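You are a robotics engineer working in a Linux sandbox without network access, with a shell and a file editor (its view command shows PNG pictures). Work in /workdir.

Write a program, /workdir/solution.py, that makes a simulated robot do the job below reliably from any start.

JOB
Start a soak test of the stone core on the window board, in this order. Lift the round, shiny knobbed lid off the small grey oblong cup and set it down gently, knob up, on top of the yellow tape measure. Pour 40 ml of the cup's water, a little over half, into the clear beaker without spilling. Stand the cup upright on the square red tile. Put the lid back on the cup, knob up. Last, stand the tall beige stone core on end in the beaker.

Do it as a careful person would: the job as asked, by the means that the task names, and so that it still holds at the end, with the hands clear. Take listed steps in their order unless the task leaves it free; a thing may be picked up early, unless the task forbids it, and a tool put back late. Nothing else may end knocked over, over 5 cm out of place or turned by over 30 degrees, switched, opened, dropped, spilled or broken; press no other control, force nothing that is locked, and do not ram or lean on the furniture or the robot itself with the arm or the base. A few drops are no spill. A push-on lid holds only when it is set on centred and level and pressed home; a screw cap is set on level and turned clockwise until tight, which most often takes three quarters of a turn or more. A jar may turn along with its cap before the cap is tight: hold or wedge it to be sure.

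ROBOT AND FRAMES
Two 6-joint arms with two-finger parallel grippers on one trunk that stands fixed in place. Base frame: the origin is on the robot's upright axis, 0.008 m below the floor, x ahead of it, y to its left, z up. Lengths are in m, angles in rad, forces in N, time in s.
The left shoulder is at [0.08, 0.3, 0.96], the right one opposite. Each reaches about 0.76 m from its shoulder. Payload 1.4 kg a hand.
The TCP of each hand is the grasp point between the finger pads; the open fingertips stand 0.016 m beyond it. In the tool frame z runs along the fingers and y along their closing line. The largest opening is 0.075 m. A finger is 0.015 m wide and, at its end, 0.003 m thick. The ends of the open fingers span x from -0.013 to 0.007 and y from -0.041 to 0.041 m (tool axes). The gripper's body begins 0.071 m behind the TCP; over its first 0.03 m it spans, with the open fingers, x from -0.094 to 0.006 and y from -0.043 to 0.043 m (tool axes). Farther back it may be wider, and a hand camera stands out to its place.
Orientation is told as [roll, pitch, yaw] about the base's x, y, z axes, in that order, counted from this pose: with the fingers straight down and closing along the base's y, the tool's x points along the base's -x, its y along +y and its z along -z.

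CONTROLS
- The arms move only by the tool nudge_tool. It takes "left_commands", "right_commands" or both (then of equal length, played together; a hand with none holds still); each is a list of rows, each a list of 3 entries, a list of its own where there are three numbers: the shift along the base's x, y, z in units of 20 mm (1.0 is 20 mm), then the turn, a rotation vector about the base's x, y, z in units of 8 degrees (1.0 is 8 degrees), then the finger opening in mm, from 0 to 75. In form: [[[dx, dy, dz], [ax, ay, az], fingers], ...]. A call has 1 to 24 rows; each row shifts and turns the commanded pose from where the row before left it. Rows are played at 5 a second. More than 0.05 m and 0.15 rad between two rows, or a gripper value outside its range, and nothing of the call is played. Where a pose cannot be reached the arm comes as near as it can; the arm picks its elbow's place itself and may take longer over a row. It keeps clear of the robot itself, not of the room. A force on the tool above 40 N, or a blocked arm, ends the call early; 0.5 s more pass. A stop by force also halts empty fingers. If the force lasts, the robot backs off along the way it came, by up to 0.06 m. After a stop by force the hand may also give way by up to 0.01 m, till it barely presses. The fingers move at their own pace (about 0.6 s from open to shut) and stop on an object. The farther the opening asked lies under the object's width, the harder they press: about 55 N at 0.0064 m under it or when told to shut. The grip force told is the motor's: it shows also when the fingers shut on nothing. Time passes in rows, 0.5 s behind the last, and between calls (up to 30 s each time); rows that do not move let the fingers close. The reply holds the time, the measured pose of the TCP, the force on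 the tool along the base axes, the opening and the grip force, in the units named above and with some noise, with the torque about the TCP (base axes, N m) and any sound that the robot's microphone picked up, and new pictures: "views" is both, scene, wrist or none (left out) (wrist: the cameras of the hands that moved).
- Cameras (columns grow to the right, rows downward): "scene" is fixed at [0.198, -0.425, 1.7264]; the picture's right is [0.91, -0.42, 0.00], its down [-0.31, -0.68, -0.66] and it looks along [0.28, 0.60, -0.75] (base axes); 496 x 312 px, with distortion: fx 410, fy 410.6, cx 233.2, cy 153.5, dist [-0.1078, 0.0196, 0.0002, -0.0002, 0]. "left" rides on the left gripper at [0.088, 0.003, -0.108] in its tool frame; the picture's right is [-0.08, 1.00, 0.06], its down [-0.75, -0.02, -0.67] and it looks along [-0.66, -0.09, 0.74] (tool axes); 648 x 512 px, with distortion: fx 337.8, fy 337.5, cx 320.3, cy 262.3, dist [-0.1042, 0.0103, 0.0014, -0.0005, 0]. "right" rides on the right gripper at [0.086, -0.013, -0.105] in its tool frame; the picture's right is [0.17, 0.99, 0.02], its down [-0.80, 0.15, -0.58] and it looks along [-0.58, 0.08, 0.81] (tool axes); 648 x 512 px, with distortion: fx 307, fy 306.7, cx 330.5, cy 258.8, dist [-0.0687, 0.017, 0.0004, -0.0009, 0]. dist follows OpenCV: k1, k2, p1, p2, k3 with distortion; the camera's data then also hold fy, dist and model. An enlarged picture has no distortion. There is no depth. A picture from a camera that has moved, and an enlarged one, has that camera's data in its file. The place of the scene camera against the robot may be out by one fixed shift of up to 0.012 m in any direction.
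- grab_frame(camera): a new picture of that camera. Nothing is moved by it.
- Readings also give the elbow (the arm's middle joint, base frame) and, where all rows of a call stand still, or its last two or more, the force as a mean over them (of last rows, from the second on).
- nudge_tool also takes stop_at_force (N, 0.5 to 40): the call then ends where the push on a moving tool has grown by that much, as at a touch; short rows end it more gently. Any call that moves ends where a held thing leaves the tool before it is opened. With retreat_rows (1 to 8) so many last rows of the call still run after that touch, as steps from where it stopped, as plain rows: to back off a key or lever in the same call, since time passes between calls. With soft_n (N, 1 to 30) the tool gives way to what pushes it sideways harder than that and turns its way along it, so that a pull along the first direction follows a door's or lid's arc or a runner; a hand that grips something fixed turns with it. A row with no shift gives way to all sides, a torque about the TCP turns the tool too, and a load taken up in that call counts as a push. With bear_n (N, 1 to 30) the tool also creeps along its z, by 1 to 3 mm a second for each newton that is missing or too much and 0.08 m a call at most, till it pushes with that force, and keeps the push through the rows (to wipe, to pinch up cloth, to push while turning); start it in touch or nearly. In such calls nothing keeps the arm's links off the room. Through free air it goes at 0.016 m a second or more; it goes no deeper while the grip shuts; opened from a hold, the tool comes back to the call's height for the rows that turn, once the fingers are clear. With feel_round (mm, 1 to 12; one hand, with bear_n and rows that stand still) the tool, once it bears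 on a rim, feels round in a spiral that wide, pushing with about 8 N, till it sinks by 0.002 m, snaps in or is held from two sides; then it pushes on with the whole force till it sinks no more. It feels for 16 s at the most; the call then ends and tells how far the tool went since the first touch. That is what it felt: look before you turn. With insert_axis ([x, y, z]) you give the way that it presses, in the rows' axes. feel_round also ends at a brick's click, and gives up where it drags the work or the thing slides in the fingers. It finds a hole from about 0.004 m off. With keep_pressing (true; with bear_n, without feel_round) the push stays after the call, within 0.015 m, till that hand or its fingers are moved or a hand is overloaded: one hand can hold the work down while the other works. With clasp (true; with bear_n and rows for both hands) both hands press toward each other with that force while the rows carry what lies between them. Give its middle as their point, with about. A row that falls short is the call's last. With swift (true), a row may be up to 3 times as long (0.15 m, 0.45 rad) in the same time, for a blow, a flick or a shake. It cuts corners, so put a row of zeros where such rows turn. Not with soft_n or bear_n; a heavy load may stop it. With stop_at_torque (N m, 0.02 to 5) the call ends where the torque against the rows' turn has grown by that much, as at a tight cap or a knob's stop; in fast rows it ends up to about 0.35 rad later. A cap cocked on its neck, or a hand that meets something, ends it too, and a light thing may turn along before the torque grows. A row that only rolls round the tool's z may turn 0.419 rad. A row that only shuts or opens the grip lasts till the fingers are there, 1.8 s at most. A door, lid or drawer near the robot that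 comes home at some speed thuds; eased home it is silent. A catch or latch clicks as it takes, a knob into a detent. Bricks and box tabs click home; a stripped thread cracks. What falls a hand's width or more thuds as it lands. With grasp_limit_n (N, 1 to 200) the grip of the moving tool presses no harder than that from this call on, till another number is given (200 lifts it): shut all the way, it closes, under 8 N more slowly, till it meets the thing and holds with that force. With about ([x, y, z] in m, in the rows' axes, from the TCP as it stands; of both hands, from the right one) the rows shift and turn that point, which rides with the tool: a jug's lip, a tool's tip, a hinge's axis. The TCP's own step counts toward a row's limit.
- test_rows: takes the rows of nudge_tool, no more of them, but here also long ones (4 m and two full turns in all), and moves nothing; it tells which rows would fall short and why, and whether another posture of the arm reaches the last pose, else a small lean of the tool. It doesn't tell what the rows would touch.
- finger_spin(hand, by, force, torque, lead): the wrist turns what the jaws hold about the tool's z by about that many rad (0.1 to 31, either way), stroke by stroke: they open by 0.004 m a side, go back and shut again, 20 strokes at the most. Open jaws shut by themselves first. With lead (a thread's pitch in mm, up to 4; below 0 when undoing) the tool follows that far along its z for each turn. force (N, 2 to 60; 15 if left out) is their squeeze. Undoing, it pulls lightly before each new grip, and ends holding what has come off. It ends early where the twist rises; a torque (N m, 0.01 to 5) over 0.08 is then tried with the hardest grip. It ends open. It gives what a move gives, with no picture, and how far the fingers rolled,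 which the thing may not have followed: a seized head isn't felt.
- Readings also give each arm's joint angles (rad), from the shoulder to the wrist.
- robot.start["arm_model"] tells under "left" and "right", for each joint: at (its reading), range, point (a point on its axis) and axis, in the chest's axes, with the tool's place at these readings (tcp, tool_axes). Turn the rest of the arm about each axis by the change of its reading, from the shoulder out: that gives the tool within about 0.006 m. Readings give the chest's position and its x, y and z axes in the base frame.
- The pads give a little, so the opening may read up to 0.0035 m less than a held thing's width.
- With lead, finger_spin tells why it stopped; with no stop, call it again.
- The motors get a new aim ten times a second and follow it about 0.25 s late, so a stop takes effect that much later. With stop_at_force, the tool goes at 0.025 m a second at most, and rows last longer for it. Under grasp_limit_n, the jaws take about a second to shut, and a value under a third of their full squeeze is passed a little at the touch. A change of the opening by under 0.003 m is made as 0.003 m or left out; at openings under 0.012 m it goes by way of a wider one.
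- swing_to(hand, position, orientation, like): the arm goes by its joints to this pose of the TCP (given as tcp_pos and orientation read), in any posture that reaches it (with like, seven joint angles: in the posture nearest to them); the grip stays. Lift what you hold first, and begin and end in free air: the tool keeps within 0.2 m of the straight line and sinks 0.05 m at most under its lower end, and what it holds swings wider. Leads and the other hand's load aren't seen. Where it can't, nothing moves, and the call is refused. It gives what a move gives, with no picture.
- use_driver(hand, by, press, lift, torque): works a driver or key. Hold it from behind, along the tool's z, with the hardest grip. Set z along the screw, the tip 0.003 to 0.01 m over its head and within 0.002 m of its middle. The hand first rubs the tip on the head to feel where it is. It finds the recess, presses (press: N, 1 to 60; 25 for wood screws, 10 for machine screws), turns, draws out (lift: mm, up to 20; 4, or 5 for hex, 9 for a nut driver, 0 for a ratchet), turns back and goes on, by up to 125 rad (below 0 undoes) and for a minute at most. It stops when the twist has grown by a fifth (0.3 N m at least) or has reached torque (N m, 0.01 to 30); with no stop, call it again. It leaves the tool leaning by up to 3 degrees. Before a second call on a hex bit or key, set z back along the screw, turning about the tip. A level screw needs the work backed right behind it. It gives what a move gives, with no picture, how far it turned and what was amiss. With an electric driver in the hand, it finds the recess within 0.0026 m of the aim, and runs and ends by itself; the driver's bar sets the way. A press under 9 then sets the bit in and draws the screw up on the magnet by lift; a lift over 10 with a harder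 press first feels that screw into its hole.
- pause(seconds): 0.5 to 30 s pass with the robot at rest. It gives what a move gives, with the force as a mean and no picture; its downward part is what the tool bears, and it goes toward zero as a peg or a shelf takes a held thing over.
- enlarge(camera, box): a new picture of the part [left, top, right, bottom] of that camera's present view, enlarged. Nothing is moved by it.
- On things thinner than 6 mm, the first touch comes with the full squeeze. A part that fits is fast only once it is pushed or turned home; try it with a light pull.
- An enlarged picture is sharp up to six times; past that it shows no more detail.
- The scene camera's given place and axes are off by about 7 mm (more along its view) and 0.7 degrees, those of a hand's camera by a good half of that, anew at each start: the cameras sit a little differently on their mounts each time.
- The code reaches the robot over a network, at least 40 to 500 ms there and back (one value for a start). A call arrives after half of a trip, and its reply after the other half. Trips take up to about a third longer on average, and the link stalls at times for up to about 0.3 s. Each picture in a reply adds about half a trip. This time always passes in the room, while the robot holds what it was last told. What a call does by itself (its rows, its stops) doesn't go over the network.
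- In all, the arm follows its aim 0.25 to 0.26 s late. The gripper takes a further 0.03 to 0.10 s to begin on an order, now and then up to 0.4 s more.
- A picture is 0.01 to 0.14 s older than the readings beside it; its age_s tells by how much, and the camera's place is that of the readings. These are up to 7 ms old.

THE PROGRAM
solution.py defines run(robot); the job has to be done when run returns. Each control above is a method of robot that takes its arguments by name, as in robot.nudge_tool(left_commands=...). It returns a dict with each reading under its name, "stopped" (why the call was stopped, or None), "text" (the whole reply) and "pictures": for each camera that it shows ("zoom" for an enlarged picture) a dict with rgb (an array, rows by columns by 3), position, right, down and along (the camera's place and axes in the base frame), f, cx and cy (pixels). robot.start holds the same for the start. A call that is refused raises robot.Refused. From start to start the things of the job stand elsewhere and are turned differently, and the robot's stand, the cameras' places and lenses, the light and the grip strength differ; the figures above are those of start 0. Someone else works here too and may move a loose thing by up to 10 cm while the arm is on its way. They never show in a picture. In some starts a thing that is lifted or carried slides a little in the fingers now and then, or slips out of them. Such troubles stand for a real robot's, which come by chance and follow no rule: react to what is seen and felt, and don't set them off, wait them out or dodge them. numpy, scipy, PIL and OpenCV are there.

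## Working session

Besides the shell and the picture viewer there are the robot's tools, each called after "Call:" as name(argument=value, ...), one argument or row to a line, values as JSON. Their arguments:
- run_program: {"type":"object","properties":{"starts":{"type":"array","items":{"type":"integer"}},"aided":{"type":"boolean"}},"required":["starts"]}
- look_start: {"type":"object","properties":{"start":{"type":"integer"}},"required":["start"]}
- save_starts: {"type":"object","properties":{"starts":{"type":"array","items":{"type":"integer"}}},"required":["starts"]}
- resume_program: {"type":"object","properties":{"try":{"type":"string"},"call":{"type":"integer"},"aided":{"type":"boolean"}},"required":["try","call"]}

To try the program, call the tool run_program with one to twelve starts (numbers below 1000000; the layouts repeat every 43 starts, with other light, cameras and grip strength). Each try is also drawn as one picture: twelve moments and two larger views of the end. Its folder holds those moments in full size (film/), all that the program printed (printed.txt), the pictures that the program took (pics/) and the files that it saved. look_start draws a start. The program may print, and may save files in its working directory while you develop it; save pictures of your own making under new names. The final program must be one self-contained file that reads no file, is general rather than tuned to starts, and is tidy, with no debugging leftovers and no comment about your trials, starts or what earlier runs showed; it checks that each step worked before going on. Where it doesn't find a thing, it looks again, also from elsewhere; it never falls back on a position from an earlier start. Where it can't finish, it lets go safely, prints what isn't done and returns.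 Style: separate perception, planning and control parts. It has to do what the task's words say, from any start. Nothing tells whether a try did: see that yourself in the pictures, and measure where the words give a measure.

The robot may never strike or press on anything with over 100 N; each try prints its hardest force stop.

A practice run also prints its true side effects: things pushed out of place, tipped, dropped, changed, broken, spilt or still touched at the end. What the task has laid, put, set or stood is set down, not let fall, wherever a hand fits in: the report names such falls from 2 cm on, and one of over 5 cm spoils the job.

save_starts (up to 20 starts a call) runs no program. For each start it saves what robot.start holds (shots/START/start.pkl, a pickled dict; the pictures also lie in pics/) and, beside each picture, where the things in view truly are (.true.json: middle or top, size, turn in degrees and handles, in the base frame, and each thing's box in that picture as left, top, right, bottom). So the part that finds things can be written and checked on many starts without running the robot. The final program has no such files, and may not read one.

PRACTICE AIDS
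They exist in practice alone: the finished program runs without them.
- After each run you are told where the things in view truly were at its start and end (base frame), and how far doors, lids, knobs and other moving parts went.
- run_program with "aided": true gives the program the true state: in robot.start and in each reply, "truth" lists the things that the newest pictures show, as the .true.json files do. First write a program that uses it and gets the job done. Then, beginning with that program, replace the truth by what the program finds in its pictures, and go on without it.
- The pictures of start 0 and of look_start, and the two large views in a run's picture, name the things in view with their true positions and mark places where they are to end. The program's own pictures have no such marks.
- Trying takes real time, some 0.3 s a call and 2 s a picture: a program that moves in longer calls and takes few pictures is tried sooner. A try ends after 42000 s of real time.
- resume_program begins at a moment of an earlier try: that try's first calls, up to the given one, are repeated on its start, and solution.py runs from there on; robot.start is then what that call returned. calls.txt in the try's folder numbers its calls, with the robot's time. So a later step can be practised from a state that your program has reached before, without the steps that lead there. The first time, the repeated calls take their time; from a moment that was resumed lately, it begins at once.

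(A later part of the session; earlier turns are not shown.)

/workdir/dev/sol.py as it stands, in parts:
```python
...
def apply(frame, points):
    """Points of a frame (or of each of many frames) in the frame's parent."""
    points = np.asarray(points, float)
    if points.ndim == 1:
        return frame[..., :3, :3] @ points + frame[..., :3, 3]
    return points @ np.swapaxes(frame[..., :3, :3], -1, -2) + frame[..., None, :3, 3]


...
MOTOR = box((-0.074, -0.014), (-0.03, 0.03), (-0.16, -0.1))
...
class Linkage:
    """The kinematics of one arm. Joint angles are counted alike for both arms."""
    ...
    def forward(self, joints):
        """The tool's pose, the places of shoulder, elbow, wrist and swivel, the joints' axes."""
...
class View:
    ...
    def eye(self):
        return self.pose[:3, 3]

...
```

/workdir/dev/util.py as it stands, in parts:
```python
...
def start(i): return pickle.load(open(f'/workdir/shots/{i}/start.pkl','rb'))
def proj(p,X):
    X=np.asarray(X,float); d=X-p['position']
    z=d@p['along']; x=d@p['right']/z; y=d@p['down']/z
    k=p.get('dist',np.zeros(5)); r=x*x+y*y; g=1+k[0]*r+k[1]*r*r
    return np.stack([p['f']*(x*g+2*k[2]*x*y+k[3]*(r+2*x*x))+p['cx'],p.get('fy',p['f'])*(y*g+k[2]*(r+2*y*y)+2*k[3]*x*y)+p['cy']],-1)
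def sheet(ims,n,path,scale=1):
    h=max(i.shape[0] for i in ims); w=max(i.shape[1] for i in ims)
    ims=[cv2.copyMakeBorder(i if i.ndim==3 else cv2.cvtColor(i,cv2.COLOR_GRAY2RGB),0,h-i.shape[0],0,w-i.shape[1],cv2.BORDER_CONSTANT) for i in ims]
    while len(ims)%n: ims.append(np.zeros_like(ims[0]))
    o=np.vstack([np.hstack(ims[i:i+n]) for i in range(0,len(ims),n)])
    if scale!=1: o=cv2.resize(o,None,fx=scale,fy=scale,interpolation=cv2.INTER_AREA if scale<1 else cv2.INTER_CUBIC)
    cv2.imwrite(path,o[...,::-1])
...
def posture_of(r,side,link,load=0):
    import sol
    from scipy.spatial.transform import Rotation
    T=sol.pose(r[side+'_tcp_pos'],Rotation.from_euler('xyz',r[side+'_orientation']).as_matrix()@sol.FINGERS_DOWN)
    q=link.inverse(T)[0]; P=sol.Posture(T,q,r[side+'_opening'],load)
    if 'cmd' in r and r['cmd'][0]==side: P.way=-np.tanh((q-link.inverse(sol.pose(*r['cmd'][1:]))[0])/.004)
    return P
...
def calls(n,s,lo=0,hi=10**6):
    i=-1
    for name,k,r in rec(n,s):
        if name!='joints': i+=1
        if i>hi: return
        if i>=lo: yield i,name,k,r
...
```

```bash
cd /workdir && sed -n 46,60p runs/012_start23/trace.txt | cut -c1-200; python3 - <<'E'
import sys; sys.path.insert(0,'/workdir/dev')
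from util import *
for i,name,k,r in calls(12,23,49,49):
    if name!='joints': print(r['text'])
    else: print(k)
print(start(0)['arm_model']['right']['range'])
E
ls runs/012_start3/film runs/012_start3/pics | head -60
```

```text
[41 67s]    mv r 14 at [ 240 -139 1100] err [  44.9  156.8 -112.4] [-9.9 -8.6 43.5] open 75.0
[43 69s]    mv r 7 at [ 340  -20 1100] err [  33.9  141.6 -111.3] [-15.3  -0.1  40. ] open 75.0
[45 71s]    mv r 6 at [ 329    0 1150] err [  33.8  141.9 -125.6] [ -7.4 -13.9  39.9] open 75.0
[47 73s]    mv r 7 at [ 360  -79 1089] err [  33.3  139.9 -120.4] [  3.8 -17.7  38.7] open 75.0
[48 73s]      align True [-2.9  2.7  3.4] [-0.1 -0.6 -1.7]
[48 73s]      align True [-5.2  2.   5.3] [ 0.  -1.  -1.7]
[48 73s]      align True [-7.1  2.8  3.7] [-0.7 -0.1 -1.7]
[48 73s]      align True [-4.9  5.3  3.5] [-1.1  0.2 -1.6]
[48 73s]      align True [-0.6  0.7  0.3] [-0.1 -0.2 -0.1]
[48 73s]      align True [-0.9  0.7 -0. ] [ 0.  -0.3  0. ]
[48 73s] >> right take cup cpu 14
[49 76s]    mv r 11 at [485  51 976] err [-66.2 125.3 -93. ] [-4.7 15.2 92. ] open 16.8
[50 76s]    look +beak 85/77 [0.3 0.6 0. ] +tile 100/84 [-1.1 -0.4 -0.2]
[50 76s]      vs truth beak [-4  7  1] tile [-6  7  2]
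[50 76s] >> right inspect cup cpu 15
time_s: 75.8
left_tcp_pos: [0.2398, 0.4393, 1.0408]
left_orientation: [-0.025, -0.278, 0.731]
left_wrist_force: [2.7, 0.0, 2.4]
left_moment: [0.03, -0.01, 0.08]
left_opening: 0.0325
left_grasp_force: 0.2
left_joint angles: [-0.675, -0.229, 0.0, 1.772, 1.319, 1.562, 0.054]
left_elbow: [0.0289, 0.275, 1.217]
right_tcp_pos: [0.4253, 0.1739, 0.8871]
right_orientation: [0.031, -0.688, 1.618]
right_wrist_force: [-2.8, -3.0, 0.9]
right_moment: [0.01, -0.06, -0.03]
right_opening: 0.0168
right_grasp_force: 0.1
right_joint angles: [0.822, 1.239, 0.0, 0.321, 1.08, 1.075, -0.679]
right_elbow: [0.243, -0.1021, 1.0458]
right hand out of reach, approached as far as the arm can: row 5 (row 5: the arm can't take that pose from this posture; short by 0.036 m and 0.14 rad)
right joints allow a turn about the tool's z of: [0.0, -1.396]
chest position: [0.0, -0.0, 0.9598]
chest axes: [[1.0, 0.0, 0.0], [0.0, 1.0, 0.0], [0.0, 0.0, 1.0]]
{'side': 'right', 'n': 11, 'cmd': array([0.82433257, 0.71709192, 1.02591585, 0.76643401, 0.63413117,
       0.5589156 ]), 'read': array([ 0.82248373,  1.23922061,  0.32067716,  1.08142993, -0.49496883,
       -0.67769873]), 'way': array([ 1.,  1., -1.,  1.,  1.,  1.]), 'trim': array([0., 0., 0., 0., 0., 0.]), 'load': 0.0, 't': 75.8}
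[[-2.58309, 3.01942], [-1.53589, 2.05949], [0.0, 0.0], [0.03491, 3.05433], [-1.53589, 1.53589], [0.03491, 3.10669], [-2.05949, 2.05949]]
runs/012_start3/film:
00_0s.png
01_5s.png
02_19s.png
03_26s.png
04_47s.png
05_52s.png
06_67s.png
07_73s.png
08_85s.png
09_90s.png
10_104s.png
11_104s.png

runs/012_start3/pics:
000_left.json
000_left.png
000_right.json
000_right.png
000_scene.json
000_scene.png
005_left.json
005_left.png
007_left.json
007_left.png
010_left.json
010_left.png
012_left.json
012_left.png
014_left.json
014_left.png
017_left.json
017_left.png
019_left.json
019_left.png
022_left.json
022_left.png
026_left.json
026_left.png
028_left.json
028_left.png
034_left.json
034_left.png
037_left.json
037_left.png
040_left.json
040_left.png
047_left.json
047_left.png
050_left.json
050_left.png
```

```bash
cd /workdir && python3 - <<'E'
import sys; sys.path.insert(0,'/workdir/dev')
from util import *
np.set_printoptions(precision=3,suppress=True,linewidth=200)
for s in (3,5,13,17,23,29):
  n=0
  for i,name,k,r in calls(12,s):
    if name=='nudge_tool':
        L=[l for l in r['text'].split('\n') if not l.startswith(('left_','right_','chest','time_s')) and 'joints allow' not in l and 'stops so far' not in l]
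        if L and n<5: n+=1; print(s,i,list(k)[0],len(list(k.values())[0]),L,r['right_joint angles'])
E
head -8 runs/012_start23/trace.txt; head -3 runs/012_start17/trace.txt;  head -3 runs/012_start29/trace.txt; head -3 runs/012_start5/trace.txt; grep "mv r" runs/012_start17/trace.txt | head -5; grep "mv r" runs/012_start29/trace.txt | head -5
```

```text
3 40 left_commands 11 ['the left forearm leant on something, up to 7 N'] [-0.855, -0.25, 0.0, 1.948, 1.23, 1.557, -0.049]
3 42 left_commands 8 ['the left forearm leant on something, up to 20 N', 'stopped in row 5 (left hand): the arm was blocked; the commanded pose is now the measured one'] [-0.853, -0.25, 0.0, 1.948, 1.229, 1.557, -0.049]
3 44 left_commands 4 ['the left forearm leant on something, up to 24 N', 'stopped in row 4 (left hand): the arm was blocked; the commanded pose is now the measured one'] [-0.853, -0.25, 0.0, 1.948, 1.229, 1.557, -0.049]
3 46 left_commands 4 ['the left forearm leant on something, up to 15 N', 'stopped in row 4 (left hand): the arm was blocked (forearm on something outside); the commanded pose is now the measured one'] [-0.853, -0.25, 0.0, 1.948, 1.229, 1.557, -0.049]
3 48 left_commands 4 ['the left forearm leant on something, up to 25 N', 'stopped in row 4 (left hand): the arm was blocked; the commanded pose is now the measured one'] [-0.853, -0.25, 0.0, 1.948, 1.229, 1.557, -0.049]
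17 1 right_commands 11 ["right hand out of reach, approached as far as the arm can: row 4 (row 4: the arm would meet the robot's body; short by 0.007 m and 0.017 rad)"] [-0.035, -0.305, 0.0, 2.428, 0.817, 1.574, -0.007]
17 43 right_commands 7 ['right hand out of reach, approached as far as the arm can: row 6 (row 6: joint 4 at its end (1 is at the shoulder); short by 0.01 m and 0.017 rad)'] [1.044, 0.997, 0.0, 0.337, 1.435, 1.714, -0.876]
17 49 right_commands 15 ["right hand out of reach, approached as far as the arm can: row 6 (row 6: the arm can't take that pose from this posture; short by 0.028 m and 0.122 rad)"] [0.829, 1.243, 0.0, 0.321, 1.094, 1.052, -0.74]
17 58 right_commands 17 ["right hand out of reach, approached as far as the arm can: row 17 (row 17: the arm can't take that pose from this posture; short by 0.003 m and 0.0 rad)"] [0.845, 1.218, 0.0, 0.342, 1.08, 1.068, -0.714]
23 1 right_commands 11 ["right hand out of reach, approached as far as the arm can: row 4 (row 4: the arm would meet the robot's body; short by 0.011 m and 0.017 rad)"] [-0.016, -0.29, 0.0, 2.421, 0.817, 1.574, 0.0]
23 43 right_commands 7 ["right hand out of reach, approached as far as the arm can: row 6 (row 6: the arm can't take that pose from this posture; short by 0.015 m and 0.035 rad)"] [1.038, 1.007, 0.0, 0.3, 1.459, 1.707, -0.874]
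23 49 right_commands 15 ["right hand out of reach, approached as far as the arm can: row 5 (row 5: the arm can't take that pose from this posture; short by 0.036 m and 0.14 rad)"] [0.822, 1.239, 0.0, 0.321, 1.08, 1.075, -0.679]
23 54 right_commands 20 ['right hand out of reach, approached as far as the arm can: row 19 (row 19: joint 4 at its end (1 is at the shoulder); short by 0.018 m and 0.035 rad)'] [-0.953, 0.091, 0.0, 2.356, 1.522, 0.955, -1.871]
23 60 right_commands 21 ["right hand out of reach, approached as far as the arm can: row 19 (row 19: the arm can't take that pose from this posture; short by 0.013 m and 0.0 rad)"] [0.812, 1.215, 0.0, 0.335, 1.122, 1.096, -0.74]
29 1 right_commands 13 ["right hand out of reach, approached as far as the arm can: row 6 (row 6: the arm would meet the robot's body; short by 0.007 m and 0.0 rad)"] [-0.024, -0.29, 0.0, 2.435, 0.803, 1.566, -0.023]
29 23 right_commands 7 ['right hand out of reach, approached as far as the arm can: row 6 (row 6: joint 4 at its end (1 is at the shoulder); short by 0.015 m and 0.035 rad)'] [1.033, 0.998, 0.0, 0.344, 1.433, 1.689, -0.897]
29 93 right_commands 15 ["right hand out of reach, approached as far as the arm can: row 14 (row 14: the arm would meet the robot's body; short by 0.01 m and 0.035 rad)"] [-0.094, -0.337, 0.0, 2.452, 0.775, 1.511, -0.108]
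[1 1s]    mv r 11 at [ 200 -460 1000] err [  44.7  157.1 -112. ] [ 0.4  1.4 45.3] open 75.0
[2 4s]    mv l 8 at [ 290  300 1060] err [-1.   2.1  0.1] [0.1 0.4 0.3] open 75.0
[3 5s]    mv l 4 at [ 299  300 1080] err [0.  0.  0.3] [-0.   0.1 -0.2] open 75.0
[5 7s]    mv l 6 at [ 340  180 1069] err [-0.1  0.1  0.3] [-0.2 -0.3 -0.1] open 75.0
[7 10s]    mv l 12 at [ 389  259 1169] err [0.8 0.9 0.7] [ 0.  -0.1 -0. ] open 75.0
[9 12s]    mv l 7 at [ 299  200 1069] err [0.1 0.3 2.1] [-0.3 -0.1 -0.1] open 75.0
[11 14s]    mv l 9 at [ 250  129 1140] err [ 1.2 -0.1 -1. ] [0.1 0.3 0.1] open 75.0
[13 17s]    mv l 10 at [ 369   90 1080] err [ 0.7 -1.   0.9] [-0.4 -0.1 -0.1] open 75.0
[1 2s]    mv r 11 at [ 200 -460 1000] err [  43.3  153.2 -111.5] [ 0.1  1.1 44.5] open 75.0
[2 4s]    mv l 8 at [ 290  300 1060] err [ 0.1 -1.5 -0.4] [-0.1  0.1  0.2] open 75.0
[3 6s]    mv l 4 at [ 300  300 1080] err [0.3 0.7 0.7] [ 0.2 -0.3  0. ] open 75.0
[1 2s]    mv r 13 at [ 200 -460 1000] err [  43.6  155.8 -115.7] [ 0.6  1.3 46.1] open 74.9
[2 4s]    mv l 8 at [ 290  299 1060] err [-1.3  1.8 -0.4] [ 0.1 -0.   0.4] open 74.9
[3 5s]    mv l 4 at [ 299  300 1080] err [-0.5  0.8  1.5] [ 0.2 -0.4  0.2] open 74.9
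[1 2s]    mv l 6 at [ 300  300 1080] err [-0.5  0.3 -1.8] [-0.1  0.3  0.2] open 74.9
[3 4s]    mv l 6 at [ 340  180 1069] err [ 3.5 -1.3  1.1] [ 0.1 -0.6 -0.1] open 74.9
[5 7s]    mv l 12 at [ 389  260 1170] err [-1.2  0.1  1.2] [ 0.  -0.   0.2] open 74.9
[1 2s]    mv r 11 at [ 200 -460 1000] err [  43.3  153.2 -111.5] [ 0.1  1.1 44.5] open 75.0
[41 74s]    mv r 14 at [ 239 -140 1100] err [  41.3  153.2 -112.8] [-9.5 -8.7 43.1] open 75.0
[43 77s]    mv r 7 at [ 339  -20 1100] err [  33.3  143.6 -114. ] [-15.7  -0.4  40.2] open 75.0
[45 79s]    mv r 6 at [ 330    0 1150] err [  32.2  143.5 -127.4] [ -8.1 -14.2  40.3] open 75.0
[47 82s]    mv r 7 at [ 360  -79 1090] err [  32.1  143.2 -122. ] [  3.3 -17.9  39. ] open 75.0
[1 2s]    mv r 13 at [ 200 -460 1000] err [  43.6  155.8 -115.7] [ 0.6  1.3 46.1] open 74.9
[21 47s]    mv r 14 at [ 239 -140 1100] err [  44.9  155.6 -118. ] [-9.3 -8.6 44.5] open 74.9
[23 49s]    mv r 7 at [ 340  -19 1100] err [  35.   142.6 -118.5] [-15.5   0.6  41.4] open 74.9
[25 51s]    mv r 6 at [ 330    0 1150] err [  33.9  142.4 -130.9] [ -7.2 -13.9  41.2] open 74.9
[27 53s]    mv r 7 at [ 360  -80 1090] err [  31.9  141.3 -126. ] [  4.5 -18.5  39.8] open 74.9
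```

```bash
cd /workdir && cat > tmp/p9.py <<'E'
import sys; sys.path.insert(0,'/workdir/dev')
from util import *; import sol; from sol import *
ims=[]
for s in range(33):
    st=start(s); p=st['pictures']['scene']
    for side in ('left','right'):
        L=Linkage(st,side); P=posture_of(st,side,L); T,pl,ax=L.forward(P.joints); sw=pl[3]
        d=sw-p['position']; d/=norm(d)
        u=proj(p,sw); H,W=p['rgb'].shape[:2]
        h=.2*p['f']/norm(sw-p['position'])
        if min(u[0],u[1],W-u[0],H-u[1])>h*.6: ims.append((-abs(d@ax[1]),s,side,p,pl,ax,T,u,h))
ims.sort(key=lambda x:x[0]); out=[]
for _,s,side,p,pl,ax,T,u,h in ims[:5]+ims[-1:]:
    k=250/h; M=np.c_[k*np.eye(2),250-k*u]; im=cv2.warpAffine(p['rgb'],M,(500,500),flags=cv2.INTER_CUBIC); im=np.uint8(255*(im/255.)**.6)
    f=lambda X:np.int32(proj(p,X)*k+M[:,2])
    cv2.polylines(im,[f(np.r_[pl,[apply(T,MOTOR.mean(0)),T[:3,3]]])],False,(0,255,0),1)
    for a in np.arange(-.12,.121,.02): cv2.circle(im,tuple(f(pl[3]+a*ax[4]).tolist()),2,(255,0,0) if a<0 else (0,0,255),-1)
    out.append(im); print(s,side,_)
sheet(out,3,'tmp/a.png')
E
python3 tmp/p9.py
```

```text
20 right -0.8924882177545946
2 left -0.8901320684798345
21 left -0.8749618334064238
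8 left -0.8665946566092012
12 right -0.8614869628725714
9 left -0.01630218397371114
```

View /workdir/tmp/a.png

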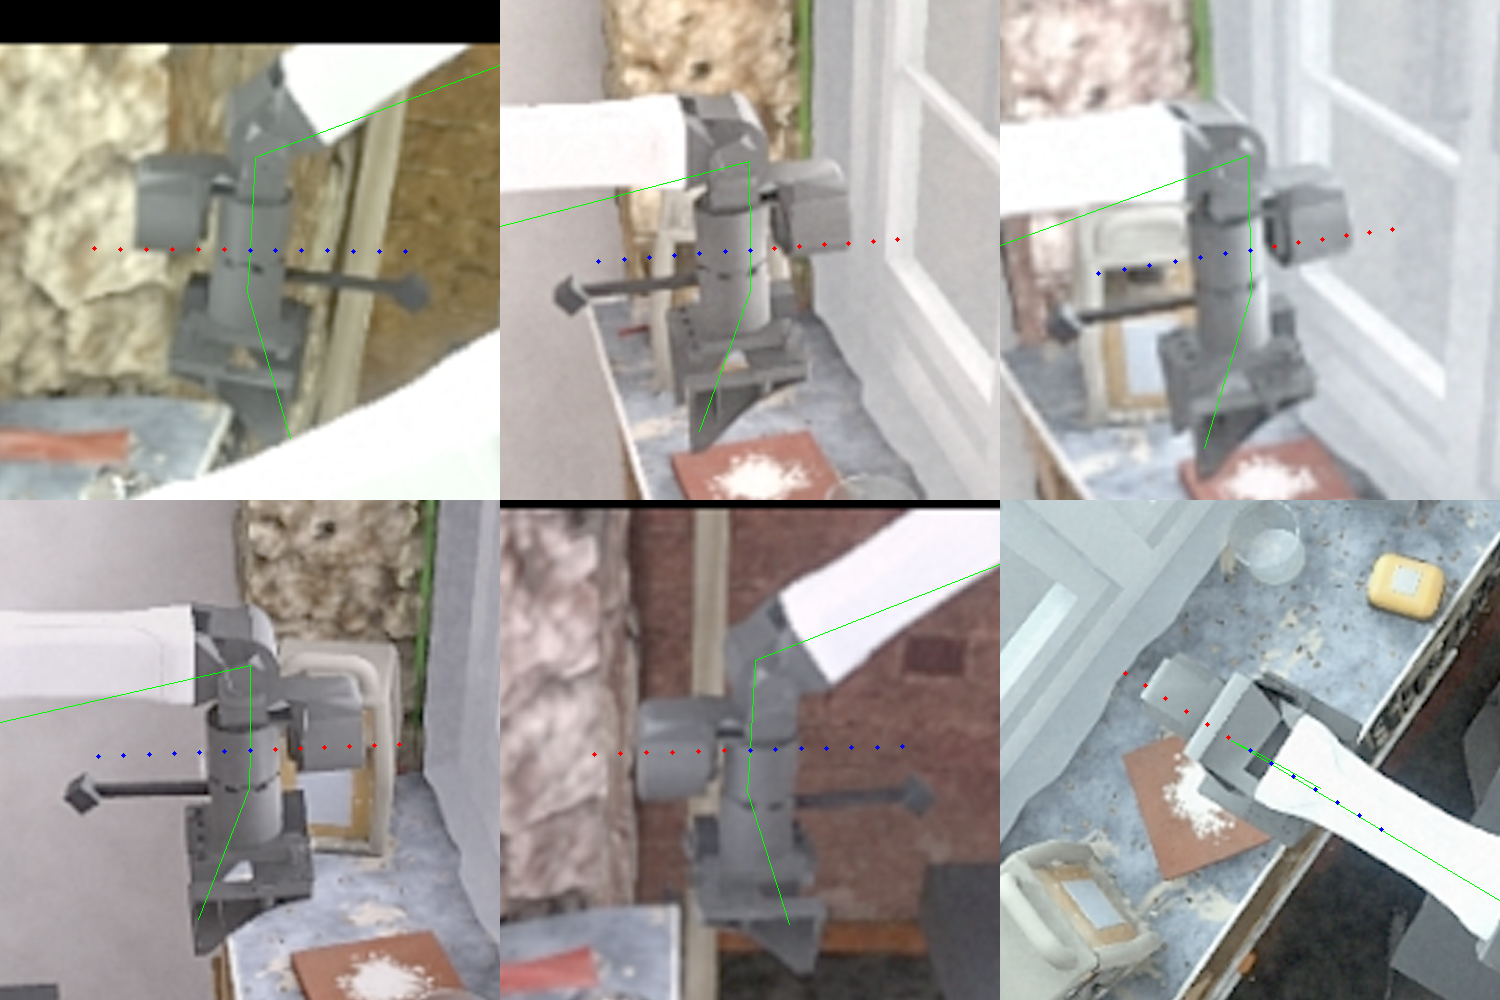

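```bash
cd /workdir
grep -n -B22 -A25 "TROUBLE in pour" runs/012_start5/trace.txt | cut -c1-190 | grep -v "align True"; echo; sed -n '/== move left core to beaker/,$p' runs/012_start13/trace.txt | grep -v "align True" | cut -c1-190 | head -75
```

```text
[102 180s] == move left core to beaker pitch 60 cost 0.6
[102 180s] >> left take core cpu 23
[103 184s]    mv l 9 at [ 338  265 1021] err [-0.8  1.3  0.9] [-0.  -0.3 -0.2] open 69.5
[104 184s]    look +lid 100/69 [9.6 6.3 0.7] +cup 63/68 [2.2 0.9 0.8] +tape 100/62 [ 2.1 -1.7  0.5] +core 81/86 [-1.6  0.8  0.1] +beak 47/80 [0.2 0.1 0.4] +tile 45/98 [0.7 0.5 0.2]
[104 184s]      vs truth lid [15  6  0] cup [6 1 0] tape [ 3 -1  0] core [3 0 0] beak [ 5 -1  0] tile [ 4  1 -1]
[105 187s]    mv l 8 at [397 264 987] err [ 0.4  1.2 -1.4] [-0.1  0.2  0. ] open 69.5
[106 187s]    look +lid 100/70 [-8.5 -4.   1.5] +cup 61/79 [-1.9 -0.7  1. ] +tape 72/63 [-1.4  2.   0.8] +core 78/97 [-0.3 -0.4  0.2] +beak 43/78 [-0.5 -0.5  0.7] +tile 35/77 [ 2.4  0.  -0. 
[106 187s]      vs truth lid [7 2 1] cup [4 0 0] tape [ 3 -1  0] core [ 3 -1  0] beak [ 5 -1  0] tile [ 4  1 -1]
[107 189s]    mv l 1 at [397 264 987] err [ 0.5  0.7 -1.5] [-0.1  0.2 -0.2] open 54.7
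[108 191s]    mv l 4 at [397 264 987] err [-0.   0.4 -2.4] [ 0.1  0.4 -0.2] open 54.7
[109 193s]    mv l 5 at [ 397  264 1012] err [-1.3  0.5 -2.4] [ 0.1  0.7 -0.1] open 54.7
[110 193s]    look H:core 73/96 [ 0.1 -0.1 -0.5][0.3 0.1 0.1] ?lid 100/53 [7.2 4.8 1. ] ?cup 84/35 [3.4 1.7 0.2] +tape 66/68 [-1.2  0.9  0.5] +beak 42/79 [-1.2 -0.7  0.3] .tile 45/51 [ 0.1 -
[110 193s]      vs truth tape [ 3 -1  0] beak [ 5 -1  0] core [ 1 -1 -2] tilt 0.6/0
[110 193s] >> left put cpu 25
[110 193s] !! TROUBLE in put the hand can't bring the core to its place
[110 193s] >> left put cpu 25
[111 197s]    mv l 5 at [ 440  219 1010] err [ 1.8 -0.4  2.7] [-0.  -0.6 -0.2] open 54.7
[112 198s]    mv l 4 at [440 219 992] err [-0.2  0.5 -1.9] [0.2 0.2 0. ] open 54.7
[113 198s]    look H:core 73/97 [ 0.1 -0.1 -0.5][ 0.   0.1 -0. ] +tape 50/58 [0.6 0.6 0.3] +beak 64/88 [-1.5  0.1  0.8] +tile 45/80 [ 1.4  1.5 -0.8]
[113 198s]      vs truth tape [ 3 -1  0] beak [ 3 -1  0] tile [ 6  2 -2] core [ 3  1 -1] tilt 0.3/0
[114 202s]    mv l 5 at [440 219 982] err [ 2.5 -0.   2.7] [-0.1 -0.7 -0. ] open 54.7
[114 202s] >> left let_go cpu 27
[115 204s]    mv l 4 at [440 219 982] err [3.6 0.3 3.9] [-0.  -1.1 -0. ] open 54.7
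[116 205s]    mv l 1 at [440 219 982] err [4.9 1.3 5.1] [-0.2 -1.3  0. ] open 69.5
[117 208s]    mv l 8 at [ 381  208 1017] err [ 0.5 -0.2 -0.6] [ 0.  -0.2 -0.2] open 69.5
[117 208s] >> left inspect core cpu 27
[118 209s]    mv l 4 at [ 370  195 1010] err [ 0.8 -0.3 -0.7] [ 0.1 -0.1  0. ] open 69.5
[119 209s]    look +tape 84/92 [0.8 0.2 0.3] +core 100/83 [-2.4 -2.3 -1.2] +beak 60/84 [ 1.1 -0.3  0.5] +tile 100/82 [-1.2 -0.8  0. ]
[119 209s]      vs truth tape [ 4 -1  0] core [ 4 -1 -1] beak [ 4 -1  0] tile [ 4  2 -1]
[120 213s]    mv l 5 at [ 346  289 1033] err [ 1.8 -1.7  0.8] [ 0.1 -0.6  0. ] open 69.5
[121 213s]    look +tape 63/64 [-0.1 -0.   0.3] +core 100/90 [0.9 0.1 0.2] +beak 100/82 [ 1.1  0.4 -0.2] +tile 83/98 [-0.2 -0.4  0.2]
[121 213s]      vs truth lid [ 9  3 -1] cup [6 1 0] tape [ 4 -1  0] core [ 5 -1  0] beak [ 5 -1 -1] tile [ 4  1 -1]
[121 213s] == move left core to beaker pitch 60 cost 0.6
[121 213s] >> left take core cpu 30
[122 217s]    mv l 5 at [ 384  206 1021] err [ 0.8 -0.  -1.1] [ 0.1  0.1 -0.2] open 69.5
[123 217s]    look +lid 100/73 [6.2 7.9 0.3] +cup 67/76 [-1.4 -0.6  0.7] +tape 62/85 [ 0.1 -0.3 -0. ] +core 82/70 [-1.2  0.1 -0.4] +beak 71/88 [-1.6 -0.3  0.6] +tile 34/97 [ 0.7  0.3 -0. ]
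[123 217s]      vs truth lid [15 11  0] cup [4 0 0] tape [ 4 -1  0] core [ 3 -1 -1] beak [ 4 -1  0] tile [ 4  1 -1]
[124 220s]    mv l 8 at [443 217 986] err [ 1.5  0.7 -0. ] [ 0.2  0.2 -0.1] open 69.5
[125 220s]    look ?lid 73/49 [-3.2 -2.7  0.8] +cup 52/88 [2.9 2.1 0.8] +tape 48/66 [-0.1  0.1  0.2] +core 77/97 [ 0.  -0.1 -0. ] +beak 68/89 [-0.4 -0.3  0.8] +tile 33/97 [ 0.8  0.2 -0.1]
[125 220s]      vs truth cup [7 2 0] tape [ 4 -1  0] core [ 3 -1  0] beak [ 3 -1  0] tile [ 4  1 -1]
[126 223s]    mv l 1 at [443 217 986] err [ 1.6  0.6 -0.3] [ 0.1  0.4 -0.2] open 54.7
[127 225s]    mv l 4 at [443 217 986] err [ 1.  -0.6 -1.2] [ 0.2  0.5 -0.5] open 54.7
[128 226s]    mv l 5 at [ 443  217 1011] err [ 0.8  1.  -4.1] [ 0.2  0.7 -0.3] open 54.7
[129 226s]      align False [0. 0. 0.] [0. 0. 0.]
[129 226s]    look H:core 72/94 [ 0.2 -0.5 -0.4][-0.1  0.1 -0.2] +cup 49/58 [-3.3 -0.6 -0.5] .tape 29/88 [-2.5  0.7 -0.2] +beak 68/92 [-1.5  0.4 -0.5] .tile 27/96 [-3.9 -1.3 -0.1]
[129 226s]      vs truth cup [ 4  2 -1] beak [ 2 -1 -1] core [ 1  0 -1] tilt 0.5/0
[129 226s] >> left put cpu 31
[129 226s] !! TROUBLE in put the hand can't bring the core to its place
[129 226s] >> left put cpu 31
[130 229s]    mv l 3 at [ 443  218 1011] err [ 1.1 -0.2 -2.3] [ 0.3  0.5 -0.2] open 54.7
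[131 231s]    mv l 4 at [443 218 993] err [-0.6  1.  -3.4] [ 0.1  0.4 -0.3] open 54.7
[132 231s]    look H:core 72/97 [ 0.3 -0.5 -0.5][-0.1  0.1 -0.2] +cup 52/90 [ 2.3  1.3 -0.4] +tape 49/59 [-0.8  0.2  0.2] +beak 66/86 [ 0.7 -0.4  0.5] +tile 32/97 [-1.  -0.4 -0.1]
[132 231s]      vs truth cup [ 6  3 -1] tape [ 4 -1  0] beak [ 3 -1  0] tile [ 4  1 -1] core [ 2  0 -2] tilt 0.5/0
[133 233s]    mv l 5 at [443 218 983] err [ 2.8 -0.9  2.7] [-0.  -0.3 -0.3] open 54.7
[133 233s] >> left let_go cpu 31
[134 235s]    mv l 4 at [443 218 983] err [ 3.6 -0.6  3.9] [-0.  -0.5 -0.5] open 54.7
[135 236s]    mv l 1 at [443 218 983] err [3.1 0.1 1. ] [ 0.1 -0.3 -0.5] open 69.5
[136 239s]    mv l 8 at [ 383  208 1019] err [ 1.2 -1.3 -0.9] [ 0.2  0.  -0.1] open 69.5
[136 239s] >> left inspect core cpu 31
[137 240s]    mv l 4 at [ 371  193 1010] err [ 1.2 -1.7 -1.6] [ 0.1  0.1 -0.2] open 69.5
[138 240s]    look +cup 100/54 [-1.6 -2.   0.5] +tape 85/90 [-0.  -0.1  0.3] +core 100/92 [ 1.   0.1 -1. ] +beak 61/77 [1.5 0.1 0.4] +tile 74/97 [ 0.5  0.5 -0.2]
[138 240s]      vs truth cup [5 1 0] tape [ 4 -1  0] core [ 5  0 -1] beak [ 4 -1  0] tile [ 5  2 -1]
[139 244s]    mv l 7 at [ 398  311 1116] err [ 2.   0.7 -1.6] [ 0.1 -0.1  0.1] open 69.5
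[140 244s]    look +cup 77/91 [-1.  -1.1  0.5] +core 70/98 [-1.2 -0.9  0.2] +beak 100/90 [0.2 0.3 0.1] +tile 54/94 [-0.6 -0.9  0.5]
[140 244s]      vs truth lid [ 4  1 -1] cup [4 0 0] core [ 3 -1  0] beak [ 4 -1 -1] tile [4 1 0]
[140 244s] == move left core to beaker pitch 60 cost 0.6
[140 244s] >> left take core cpu 32
[141 247s]    mv l 8 at [ 386  206 1021] err [1.6 0.  0.3] [-0.2 -0.1 -0.2] open 69.5
[142 247s]    look +lid 82/78 [11.  11.   0.1] +cup 59/81 [4.7 3.5 0.3] +tape 61/91 [-0.2 -0.3  0.1] +core 81/97 [-1.2  0.5 -1.1] +beak 73/88 [-0.7 -0.   0.8] +tile 33/93 [ 1.  1. -0.]
[142 247s]      vs truth lid [16 12 -1] cup [8 4 0] tape [ 4 -1  0] core [ 2  0 -1] beak [ 4 -1  0] tile [4 1 0]
[143 250s]    mv l 8 at [445 216 986] err [ 1.1  0.2 -1.6] [ 0.2  0.2 -0.1] open 69.5
[144 250s]    look +lid 66/63 [-5.  -3.9  0.9] +cup 38/90 [-1.1 -0.6  0.6] +tape 49/62 [-0.4  0.1  0.2] +core 78/97 [ 0.1 -0.  -0. ] +beak 69/84 [-0.5 -0.5  1. ] +tile 33/97 [ 1.2  0.8 -0.1]
[144 250s]      vs truth lid [11  8  0] cup [8 4 0] tape [ 4 -1  0] core [2 0 0] beak [ 3 -2  0] tile [4 1 0]
[145 253s]    mv l 1 at [445 216 986] err [ 1.1  0.  -1.6] [ 0.3  0.2 -0. ] open 54.7
[146 255s]    mv l 4 at [445 216 986] err [ 3.7  0.9 -2.2] [-0.1  0.1 -0.2] open 54.7
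```

```bash
cd /workdir && sed -n '/== move right cup/,/== move left lid/p' runs/012_start5/trace.txt | grep -v "align True" | cut -c1-150 | grep -v "^\[[0-9]* [0-9]*s\]    look +" | sed 's/vs truth.*cup/vs truth cup/' | head -100
```

```text
[35 56s] == move right cup to spot pitch 40 cost 6.1
[36 61s]    mv l 13 at [ 230  440 1040] err [-0.7  1.3  0. ] [0.2 0.2 0.1] open 33.1
[37 63s]    mv r 8 at [ 240 -140 1100] err [ 1.3  0.8 -1.7] [0.  0.4 0. ] open 74.9
[39 66s]    mv r 7 at [ 339  -20 1099] err [-0.8 -0.5  0.6] [ 0.1 -0.  -0.2] open 74.9
[41 68s]    mv r 6 at [ 330    0 1150] err [ 1.5 -0.1 -2. ] [ 0.   0.2 -0.1] open 74.9
[43 70s]    mv r 7 at [ 359  -80 1090] err [ 1.2  0.5 -1.4] [-0.   0.1  0. ] open 74.9
[44 70s] >> right take cup cpu 15
[45 74s]    mv r 8 at [387 -82 979] err [ 0.  -1.1 -1.7] [-0.3  0.2 -0.2] open 74.9
[46 74s]      vs truth cup [-14  -1   5] tape [-15  -3   4] core [-13  -2   5] beak [-14  -2   5] tile [-14  -1   5]
[47 76s]    mv r 8 at [413 -42 926] err [-0.3 -0.7  0.5] [-0.2  0.1  0. ] open 74.9
[48 76s]      vs truth cup [-14  -1   4] core [-13  -2   5] beak [-14  -1   4]
[49 78s]    mv r 1 at [413 -42 926] err [ 0.1 -0.3  1.8] [ 0.  -0.2  0.1] open 58.1
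[50 79s]    mv r 1 at [413 -42 926] err [1.3 0.4 2.2] [ 0.1 -0.4  0.1] open 58.1
[51 81s]    mv r 5 at [413 -42 951] err [ 0.1  0.1 -1.5] [-0.  -0.1  0.2] open 58.1
[52 81s]    look H:cup 91/86 [ 0.9  0.4 -1.8][-0.   0.4  0.1] .lid 32/61 [-0.9  8.3  0.1] .tape 28/82 [-1.1 -3.7 -0.1] +core 55/90 [-0.1  0.  -0.3] +b
[52 81s]      vs truth cup [-13  -1   4] tilt 0.1/0
[52 81s] >> right put cpu 15
[53 85s]    mv r 14 at [418 -59 954] err [-0.6 -0.   0.8] [-0.1  0.1 -0. ] open 58.1
[54 86s]    mv r 4 at [418 -59 936] err [-0.5  0.8  1.7] [ 0.1 -0.1 -0.1] open 58.1
[55 86s]    look H:cup 94/89 [ 1.1  0.7 -1.9][-0.   0.4  0.3] .tape 21/36 [-0.2 -2.2  0. ] .core 28/78 [ 8.2 -2.4  0.1] +beak 86/86 [-0.5 -1.7 -0. ]
[55 86s]      vs truth cup [-13  -3   3] tilt 0.2/1
[56 88s]    mv r 5 at [418 -59 926] err [-1.3 -0.2  1.7] [-0.2 -0.1 -0.2] open 58.1
[56 88s] >> right let_go cpu 16
[57 89s]    mv r 1 at [418 -59 926] err [-1.3  0.1  1.7] [-0.1 -0.1 -0.1] open 58.1
[58 90s]    mv r 1 at [418 -59 926] err [-1.  -0.3  2.2] [-0.1 -0.1 -0.1] open 74.5
[59 92s]    mv r 8 at [374 -51 980] err [-0.1  0.3 -3.2] [-0.3  0.3  0.1] open 74.5
[59 92s] >> right inspect cup cpu 16
[60 94s]    mv r 4 at [ 351  -61 1003] err [-0.4  0.1 -1.1] [-0.2  0.1 -0.2] open 74.5
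[61 94s]      vs truth cup [-14  -3   5] tape [-15  -3   4] core [-13  -3   5] beak [-13  -2   4] tile [-14  -1   5]
[61 94s] == move left cup to tile pitch 40 cost 2.8
[62 100s]    mv r 20 at [ 200 -460 1000] err [-0.8  0.6  0.6] [-0.1  0.  -0. ] open 74.5
[62 100s] >> left measure_water cpu 17
[63 104s]    mv l 18 at [ 309  -29 1070] err [-0.4  0.8  0.8] [0.  0.1 0.1] open 33.1
[64 104s]      vs truth cup [-13  -3   5] core [-16  -2   5] beak [-14  -3   4]
[65 104s] == water 70.6
[65 104s] >> left take cup cpu 18
[66 107s]    mv l 5 at [356 -49 978] err [0.2 0.1 0.8] [-0.3 -0.  -0. ] open 73.3
[67 107s]      vs truth cup [-13  -3   5] core [-13  -3   4] beak [-15  -3   5]
[68 109s]    mv l 8 at [401 -56 926] err [ 1.5 -2.1  4.6] [-0.7 -0.4 -0.1] open 73.3
[69 109s]      vs truth cup [-13  -3   5] beak [-15  -4   5]
[70 110s]    mv l 1 at [400 -56 925] err [-0.8  1.4 -1.9] [0.2 0.  0.1] open 73.3
[71 112s]    mv l 1 at [400 -56 925] err [-0.9  1.8 -1.7] [0.2 0.  0. ] open 57.7
[72 113s]    mv l 1 at [400 -56 925] err [-0.3  2.5 -2.2] [ 0.3 -0.   0.2] open 57.7
[73 114s]    mv l 5 at [400 -56 950] err [ 1.8  1.1 -4.5] [0.4 0.1 0.3] open 59.3
[74 114s]    look H:cup 100/51 [0.3 0.4 0.7][-0.5  6.3 -0.1] +core 45/68 [ 0.8 -0.1 -0.7] +beak 77/86 [0.1 0.3 0.1]
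[74 114s]      vs truth cup [-21   0  17] tilt 6.4/11
[74 114s] == dry pour [-58. 260.   0.] 2.1657479181656383
[74 114s] >> left inspect beaker cpu 18
[75 119s]    mv l 20 at [ 482  187 1005] err [-1.1 -0.6 -3.3] [ 0.4  0.7 -0.2] open 59.3
[76 119s]    look H:cup 100/30 [-0.8  0.  -0.1][ 0.1 -0.6  0.1] H:cup 97/42 [-11.9   0.3 -22.8][ 0.6 -6.1  0.4] .lid 23/76 [-1.7 -1.8 -0.2] +core 47/9
[76 119s]      vs truth cup [-22  -2  17] tilt 7.0/11
[76 119s] >> left put cpu 19
[77 122s]    mv l 8 at [391 234 949] err [-1.5  1.  -2.9] [-0.   1.  -0.4] open 59.3
[78 123s]    mv l 4 at [391 234 931] err [10.1 -0.6 14.4] [-0.5 -3.1  0.3] open 59.3
[79 123s]    look H:cup 92/21 [-5.   0.2  2.3][-1.1 -0.9  0.2] H:cup 96/50 [ 1.5  0.1 30.2][-0.8 -8.5  0.4] +lid 65/65 [ 6.2 -6.9 -0.6] +tape 35/51 [-
[79 123s]      vs truth cup [-8 -4 -8] tilt 11.7/21
[80 127s]    mv l 13 at [382 235 947] err [-0.7  0.6 -1.9] [0.  0.2 0. ] open 59.3
[80 127s] >> left let_go cpu 19
[81 128s]    mv l 1 at [382 235 947] err [-0.6  0.9 -1.9] [-0.2  0.3  0.1] open 59.3
[82 129s] !! TRUE MOVE gauging cup [0.408, 0.238, 0.909] [0.403, 0.237, 0.902] 0
[82 129s]    mv l 1 at [382 235 947] err [-0.7  0.8 -1.8] [-0.2  0.2 -0. ] open 74.1
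[83 131s]    mv l 8 at [ 339  236 1002] err [-0.1 -0.1 -0.9] [ 0.   0.  -0.1] open 74.1
[83 131s] >> left inspect cup cpu 19
[84 131s]      vs truth cup [-13  -4   5] tape [-15  -3   4] core [-14  -5   5] beak [-14  -4   5] tile [-13  -3   5]
[84 131s] == move left cup to tile pitch 40 cost 2.7
[84 131s] >> left take cup cpu 20
[85 133s]    mv l 3 at [341 234 979] err [-0.3 -0.5 -0. ] [-0.1 -0.  -0.2] open 74.1
[86 133s]      vs truth cup [-13  -4   5] tape [-15  -3   4] core [-11  -7   4] beak [-14  -5   5] tile [-12  -3   5]
[87 136s]    mv l 8 at [386 233 926] err [-0.8  0.3 -1.6] [ 0.   0.1 -0.1] open 74.1
[88 136s]      vs truth cup [-13  -4   5] beak [-14  -5   5] tile [-12  -3   5]
[89 138s]    mv l 1 at [386 233 926] err [-1.1 -0.6 -1.8] [ 0.1  0.2 -0.2] open 58.1
[90 139s]    mv l 1 at [386 233 926] err [-0.4 -0.2 -1.9] [-0.2  0.1 -0.2] open 58.1
[91 140s]    mv l 5 at [386 233 951] err [ 0.9  0.1 -1.1] [-0.2  0.1 -0.3] open 58.1
[92 140s]    look H:cup 93/86 [ 0.1 -0.1 -0.6][-0.4  0.6  0.3] +lid 80/79 [-4.1  2.  -0.1] +tape 38/69 [-0.3  1.2  0.2] .core 28/2 [-0.3 -0.2  0. ] +b
[92 140s]      vs truth cup [-13  -3   5] tilt 0.4/0
[92 140s] == dry pour [-58. 260.   0.] 2.2138661071029286
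[92 140s] >> left inspect beaker cpu 21
[93 144s]    mv l 13 at [ 393   58 1036] err [-0.4  0.2  0.2] [-0.   0.3 -0.2] open 58.1
[94 144s]    look H:cup 93/68 [ 0.  -0.3 -0.8][-0.3  0.6  0.2] .lid 23/82 [-3.5  3.4 -0.1] +beak 100/89 [ 1.1  0.2 -0.9]
[94 144s]      vs truth cup [-14  -3   4] tilt 0.4/0
[95 147s]    mv l 11 at [ 509  138 1026] err [-0.5  0.7 -0.3] [ 0.1  0.2 -0.2] open 58.1
[96 147s]    look H:cup 93/70 [-0.  -0.2 -0.9][0.  0.5 0.4] .lid 26/41 [ 3.2 -5.4  0.1] +core 90/91 [-3.4  2.2 -0.8] +beak 38/90 [-0.7 -0.7 -0.7]
[96 147s]      vs truth cup [-14  -4   4] tilt 0.2/0
[96 147s] >> left put cpu 21
[96 147s] >> left inspect tile cpu 21
[97 152s]    mv l 18 at [421 359 970] err [-1.4  0.4 -1.5] [ 0.1  0.4 -0.2] open 58.1
[98 152s]    look H:cup 87/67 [ 0.4  0.1 -1.1][-0.4  0.7  0.2] +tile 60/96 [-1.3 -0.8  0.1]
[98 152s]      vs truth cup [-14  -4   4] tilt 0.2/0
[99 154s]    mv l 6 at [472 386 970] err [-0.8 -0.2 -1.2] [-0.1  0.1 -0.1] open 58.1
[100 155s]    mv l 4 at [472 386 952] err [-1.   1.1 -1. ] [-0.1  0.1 -0. ] open 58.1
[101 155s]    look H:cup 93/89 [ 0.  -0.1 -0.7][-0.   0.7  0.4] +tile 46/94 [-0.3 -0.5 -0.1]
[101 155s]      vs truth cup [-13  -4   4] tilt 0.2/0
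[102 157s]    mv l 5 at [472 386 942] err [0.1 0.6 2.1] [-0.  -0.3 -0.1] open 58.1
[102 157s] >> left let_go cpu 22
[103 158s]    mv l 1 at [472 386 942] err [0.5 0.2 2.2] [ 0.  -0.4 -0.1] open 58.1
[104 159s]    mv l 1 at [472 386 942] err [1.1 0.  2.5] [ 0.  -0.5 -0.2] open 74.1
[105 162s]    mv l 8 at [428 378 996] err [ 0.7  0.2 -2.6] [-0.2  0.4 -0. ] open 74.1
[105 162s] >> left inspect cup cpu 22
[106 163s]    mv l 4 at [ 424  376 1023] err [-1.1 -0.8 -0.6] [ 0.1 -0.1 -0. ] open 74.1
[107 163s]      vs truth cup [-14  -4   5] tile [-14  -4   5]
```

```bash
cd /workdir && for r in 010_start2 010_start27 011_start2 011_start8; do echo "=== $r"; grep -v "align\|  look +\|  look \.\|  look ?" runs/$r/trace.txt | sed 's/vs truth.*\(cup \[[^]]*\] tilt\)/vs \1/; s/vs truth.*\(core \[[^]]*\] tilt\)/vs \1/' | grep -v "vs truth" | grep -B5 -A1 "STOPPED\|TRUE MOVE" | cut -c1-170 | head -42; done
```

```text
=== 010_start2
[42 65s]    mv l 5 at [412  49 946] err [-1.9  2.2 -6.8] [0.8 1.2 0.5] open 58.9
[43 65s]    look H:cup 94/81 [-0.6  0.3  0.2][-0.5  0.2 -0.8] .lid 29/89 [0.1 0.5 0. ] +core 72/95 [-0.1  0.6  0.4]
[43 65s]      vs cup [ 5 -3  0] tilt 1.4/1
[43 65s] == dry pour [ 45.   80.  -40.1] 2.183026564839475
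[43 65s] >> left inspect beaker cpu 15
[44 68s] !! TRUE MOVE plug [0.385, 0.157, 0.923] [0.386, 0.162, 0.923] 0
[44 68s] !! STOPPED stopped in row 7 (left hand): the held thing left the tool; the commanded pose is now the measured one ['time_s: 68.0', 'stopped in row 7 (left hand):
[44 68s] !! TROUBLE in inspect the left arm stopped: stopped in row 7 (left hand): the held thing left the tool; the commanded pose is now the measured one
=== 010_start27
[89 132s]    mv l 5 at [ 493 -151 1021] err [ -6.5   8.3 -26.9] [3.6 3.7 0.4] open 55.2
[90 132s]    look H:core 59/94 [-4.8  1.1  7.1][-0.3 -3.8  0.4]
[90 132s]      vs core [-7  2 -4] tilt 1.2/1
[90 132s] >> left put cpu 19
[90 132s] >> left inspect beaker cpu 19
[91 134s] !! STOPPED stopped in row 6 (left hand): the held thing left the tool; the commanded pose is now the measured one ['time_s: 134.1', 'stopped in row 6 (left hand
[91 134s] !! TROUBLE in inspect the left arm stopped: stopped in row 6 (left hand): the held thing left the tool; the commanded pose is now the measured one
--
[101 147s]    mv l 5 at [ 453 -114 1022] err [ -8.3  11.  -23.5] [3.9 3.5 0. ] open 55.5
[102 147s]    look H:core 62/97 [-2.7 -0.7  4.7][-0.4 -2.5 -0.6]
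[102 147s]      vs core [-7  1 -3] tilt 3.0/3
[102 147s] >> left put cpu 20
[102 147s] >> left inspect beaker cpu 20
[103 150s] !! STOPPED stopped in row 8 (left hand): the held thing left the tool; the commanded pose is now the measured one ['time_s: 150.1', 'stopped in row 8 (left han
[103 150s] !! TROUBLE in inspect the left arm stopped: stopped in row 8 (left hand): the held thing left the tool; the commanded pose is now the measured one
--
[115 164s] >> left put cpu 20
[115 164s] >> left inspect beaker cpu 20
[116 170s]    mv l 23 at [ 428  259 1023] err [-13.9   3.5 -22.2] [0.7 5.7 0.4] open 54.7
[117 170s]    look H:core 59/98 [ 0.8 -0.8  5.4][-0.2 -1.9 -0.7] .lid 21/74 [2.5 0.6 0.1] .cup 20/65 [-1.6 -0.9 -0.1] +beak 73/83 [ 0.2 -0.2 -0.2]
[117 170s]      vs core [-9 -3 -2] tilt 1.3/1
[118 173s] !! TRUE MOVE test beaker [0.501, 0.128, 0.915] [0.521, 0.097, 0.915] 0
[118 173s]    mv l 13 at [ 494  125 1114] err [-17.    7.1 -32.9] [ 2.6  7.1 -0. ] open 54.7
--
[124 182s] >> left put cpu 21
[124 182s] >> left inspect beaker cpu 21
[125 184s]    mv l 6 at [ 465  227 1034] err [-17.9   4.5 -26.8] [1.1 6.8 0.7] open 54.7
[126 184s]    look H:core 59/95 [ 0.2  0.  -0.2][-0.   0.1  0. ] +beak 72/85 [-0.  -0.3 -0.2]
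[126 184s]      vs core [-8 -2 -2] tilt 6.5/7
[127 187s] !! TRUE MOVE test beaker [0.521, 0.097, 0.915] [0.519, 0.05, 0.915] 0
[127 187s]    mv l 12 at [ 515   94 1117] err [-14.2   7.6 -31.7] [ 2.9  6.7 -0.1] open 54.7
=== 011_start2
[46 66s]    mv l 5 at [420  32 945] err [ 1.1 -0.6 -2.3] [ 0.2 -0.   0. ] open 58.9
[47 66s]    look H:cup 94/81 [-0.1  0.6 -0.8][-0.3  0.3 -0.2] +core 78/94 [-0.3  0.2 -0.1]
[47 66s]      vs cup [ 4 -3 -1] tilt 0.1/0
[47 66s] == dry pour [ 45.   80.  -40.1] 2.2062161152450264
[47 66s] >> left inspect beaker cpu 14
[48 69s] !! STOPPED stopped in row 5 (left hand): the held thing left the tool; the commanded pose is now the measured one ['time_s: 69.4', 'stopped in row 5 (left hand):
[48 69s] !! TROUBLE in inspect the left arm stopped: stopped in row 5 (left hand): the held thing left the tool; the commanded pose is now the measured one
--
[98 138s]    mv l 16 at [ 476   38 1019] err [-2.6  0.4 -0.1] [ 0.1  0.2 -0.4] open 74.9
[100 140s]    mv l 8 at [536  28 984] err [-2.3  1.3  1.4] [0.2 0.1 0. ] open 74.9
[102 141s]    mv l 1 at [536  28 983] err [-0.2  0.4  0.5] [ 0.1  0.1 -0. ] open 74.9
[103 142s]    mv l 1 at [536  28 983] err [-0.7 -0.1  1. ] [ 0.  -0.1 -0.1] open 55.4
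[104 144s]    mv l 4 at [536  28 983] err [0.7 0.5 1. ] [-0.1  0.   0.2] open 55.4
[105 146s] !! STOPPED stopped in row 5 (left hand): the held thing left the tool; the commanded pose is now the measured one ['time_s: 145.7', 'stopped in row 5 (left han
[105 146s] !! TROUBLE in take the left arm stopped: stopped in row 5 (left hand): the held thing left the tool; the commanded pose is now the measured one
=== 011_start8
[92 139s]    mv l 5 at [485   7 947] err [ 2.4 -0.4 -0. ] [-0.1 -0.2 -0.2] open 59.2
[93 139s]    look H:cup 100/26 [-5.2 -1.2 -8.6][-0.2  5.3 -1.9] +beak 30/68 [-0.2  0.2  0.1]
[93 139s]      vs cup [-15   4  24] tilt 0.4/1
[93 139s] == dry pour [ 45.   60.  -40.1] 2.0476897993072534
[93 139s] >> left inspect beaker cpu 32
[94 141s] !! STOPPED stopped in row 7 (left hand): the held thing left the tool; the commanded pose is now the measured one ['time_s: 140.9', 'stopped in row 7 (left hand
[94 141s] !! TROUBLE in inspect the left arm stopped: stopped in row 7 (left hand): the held thing left the tool; the commanded pose is now the measured one
```

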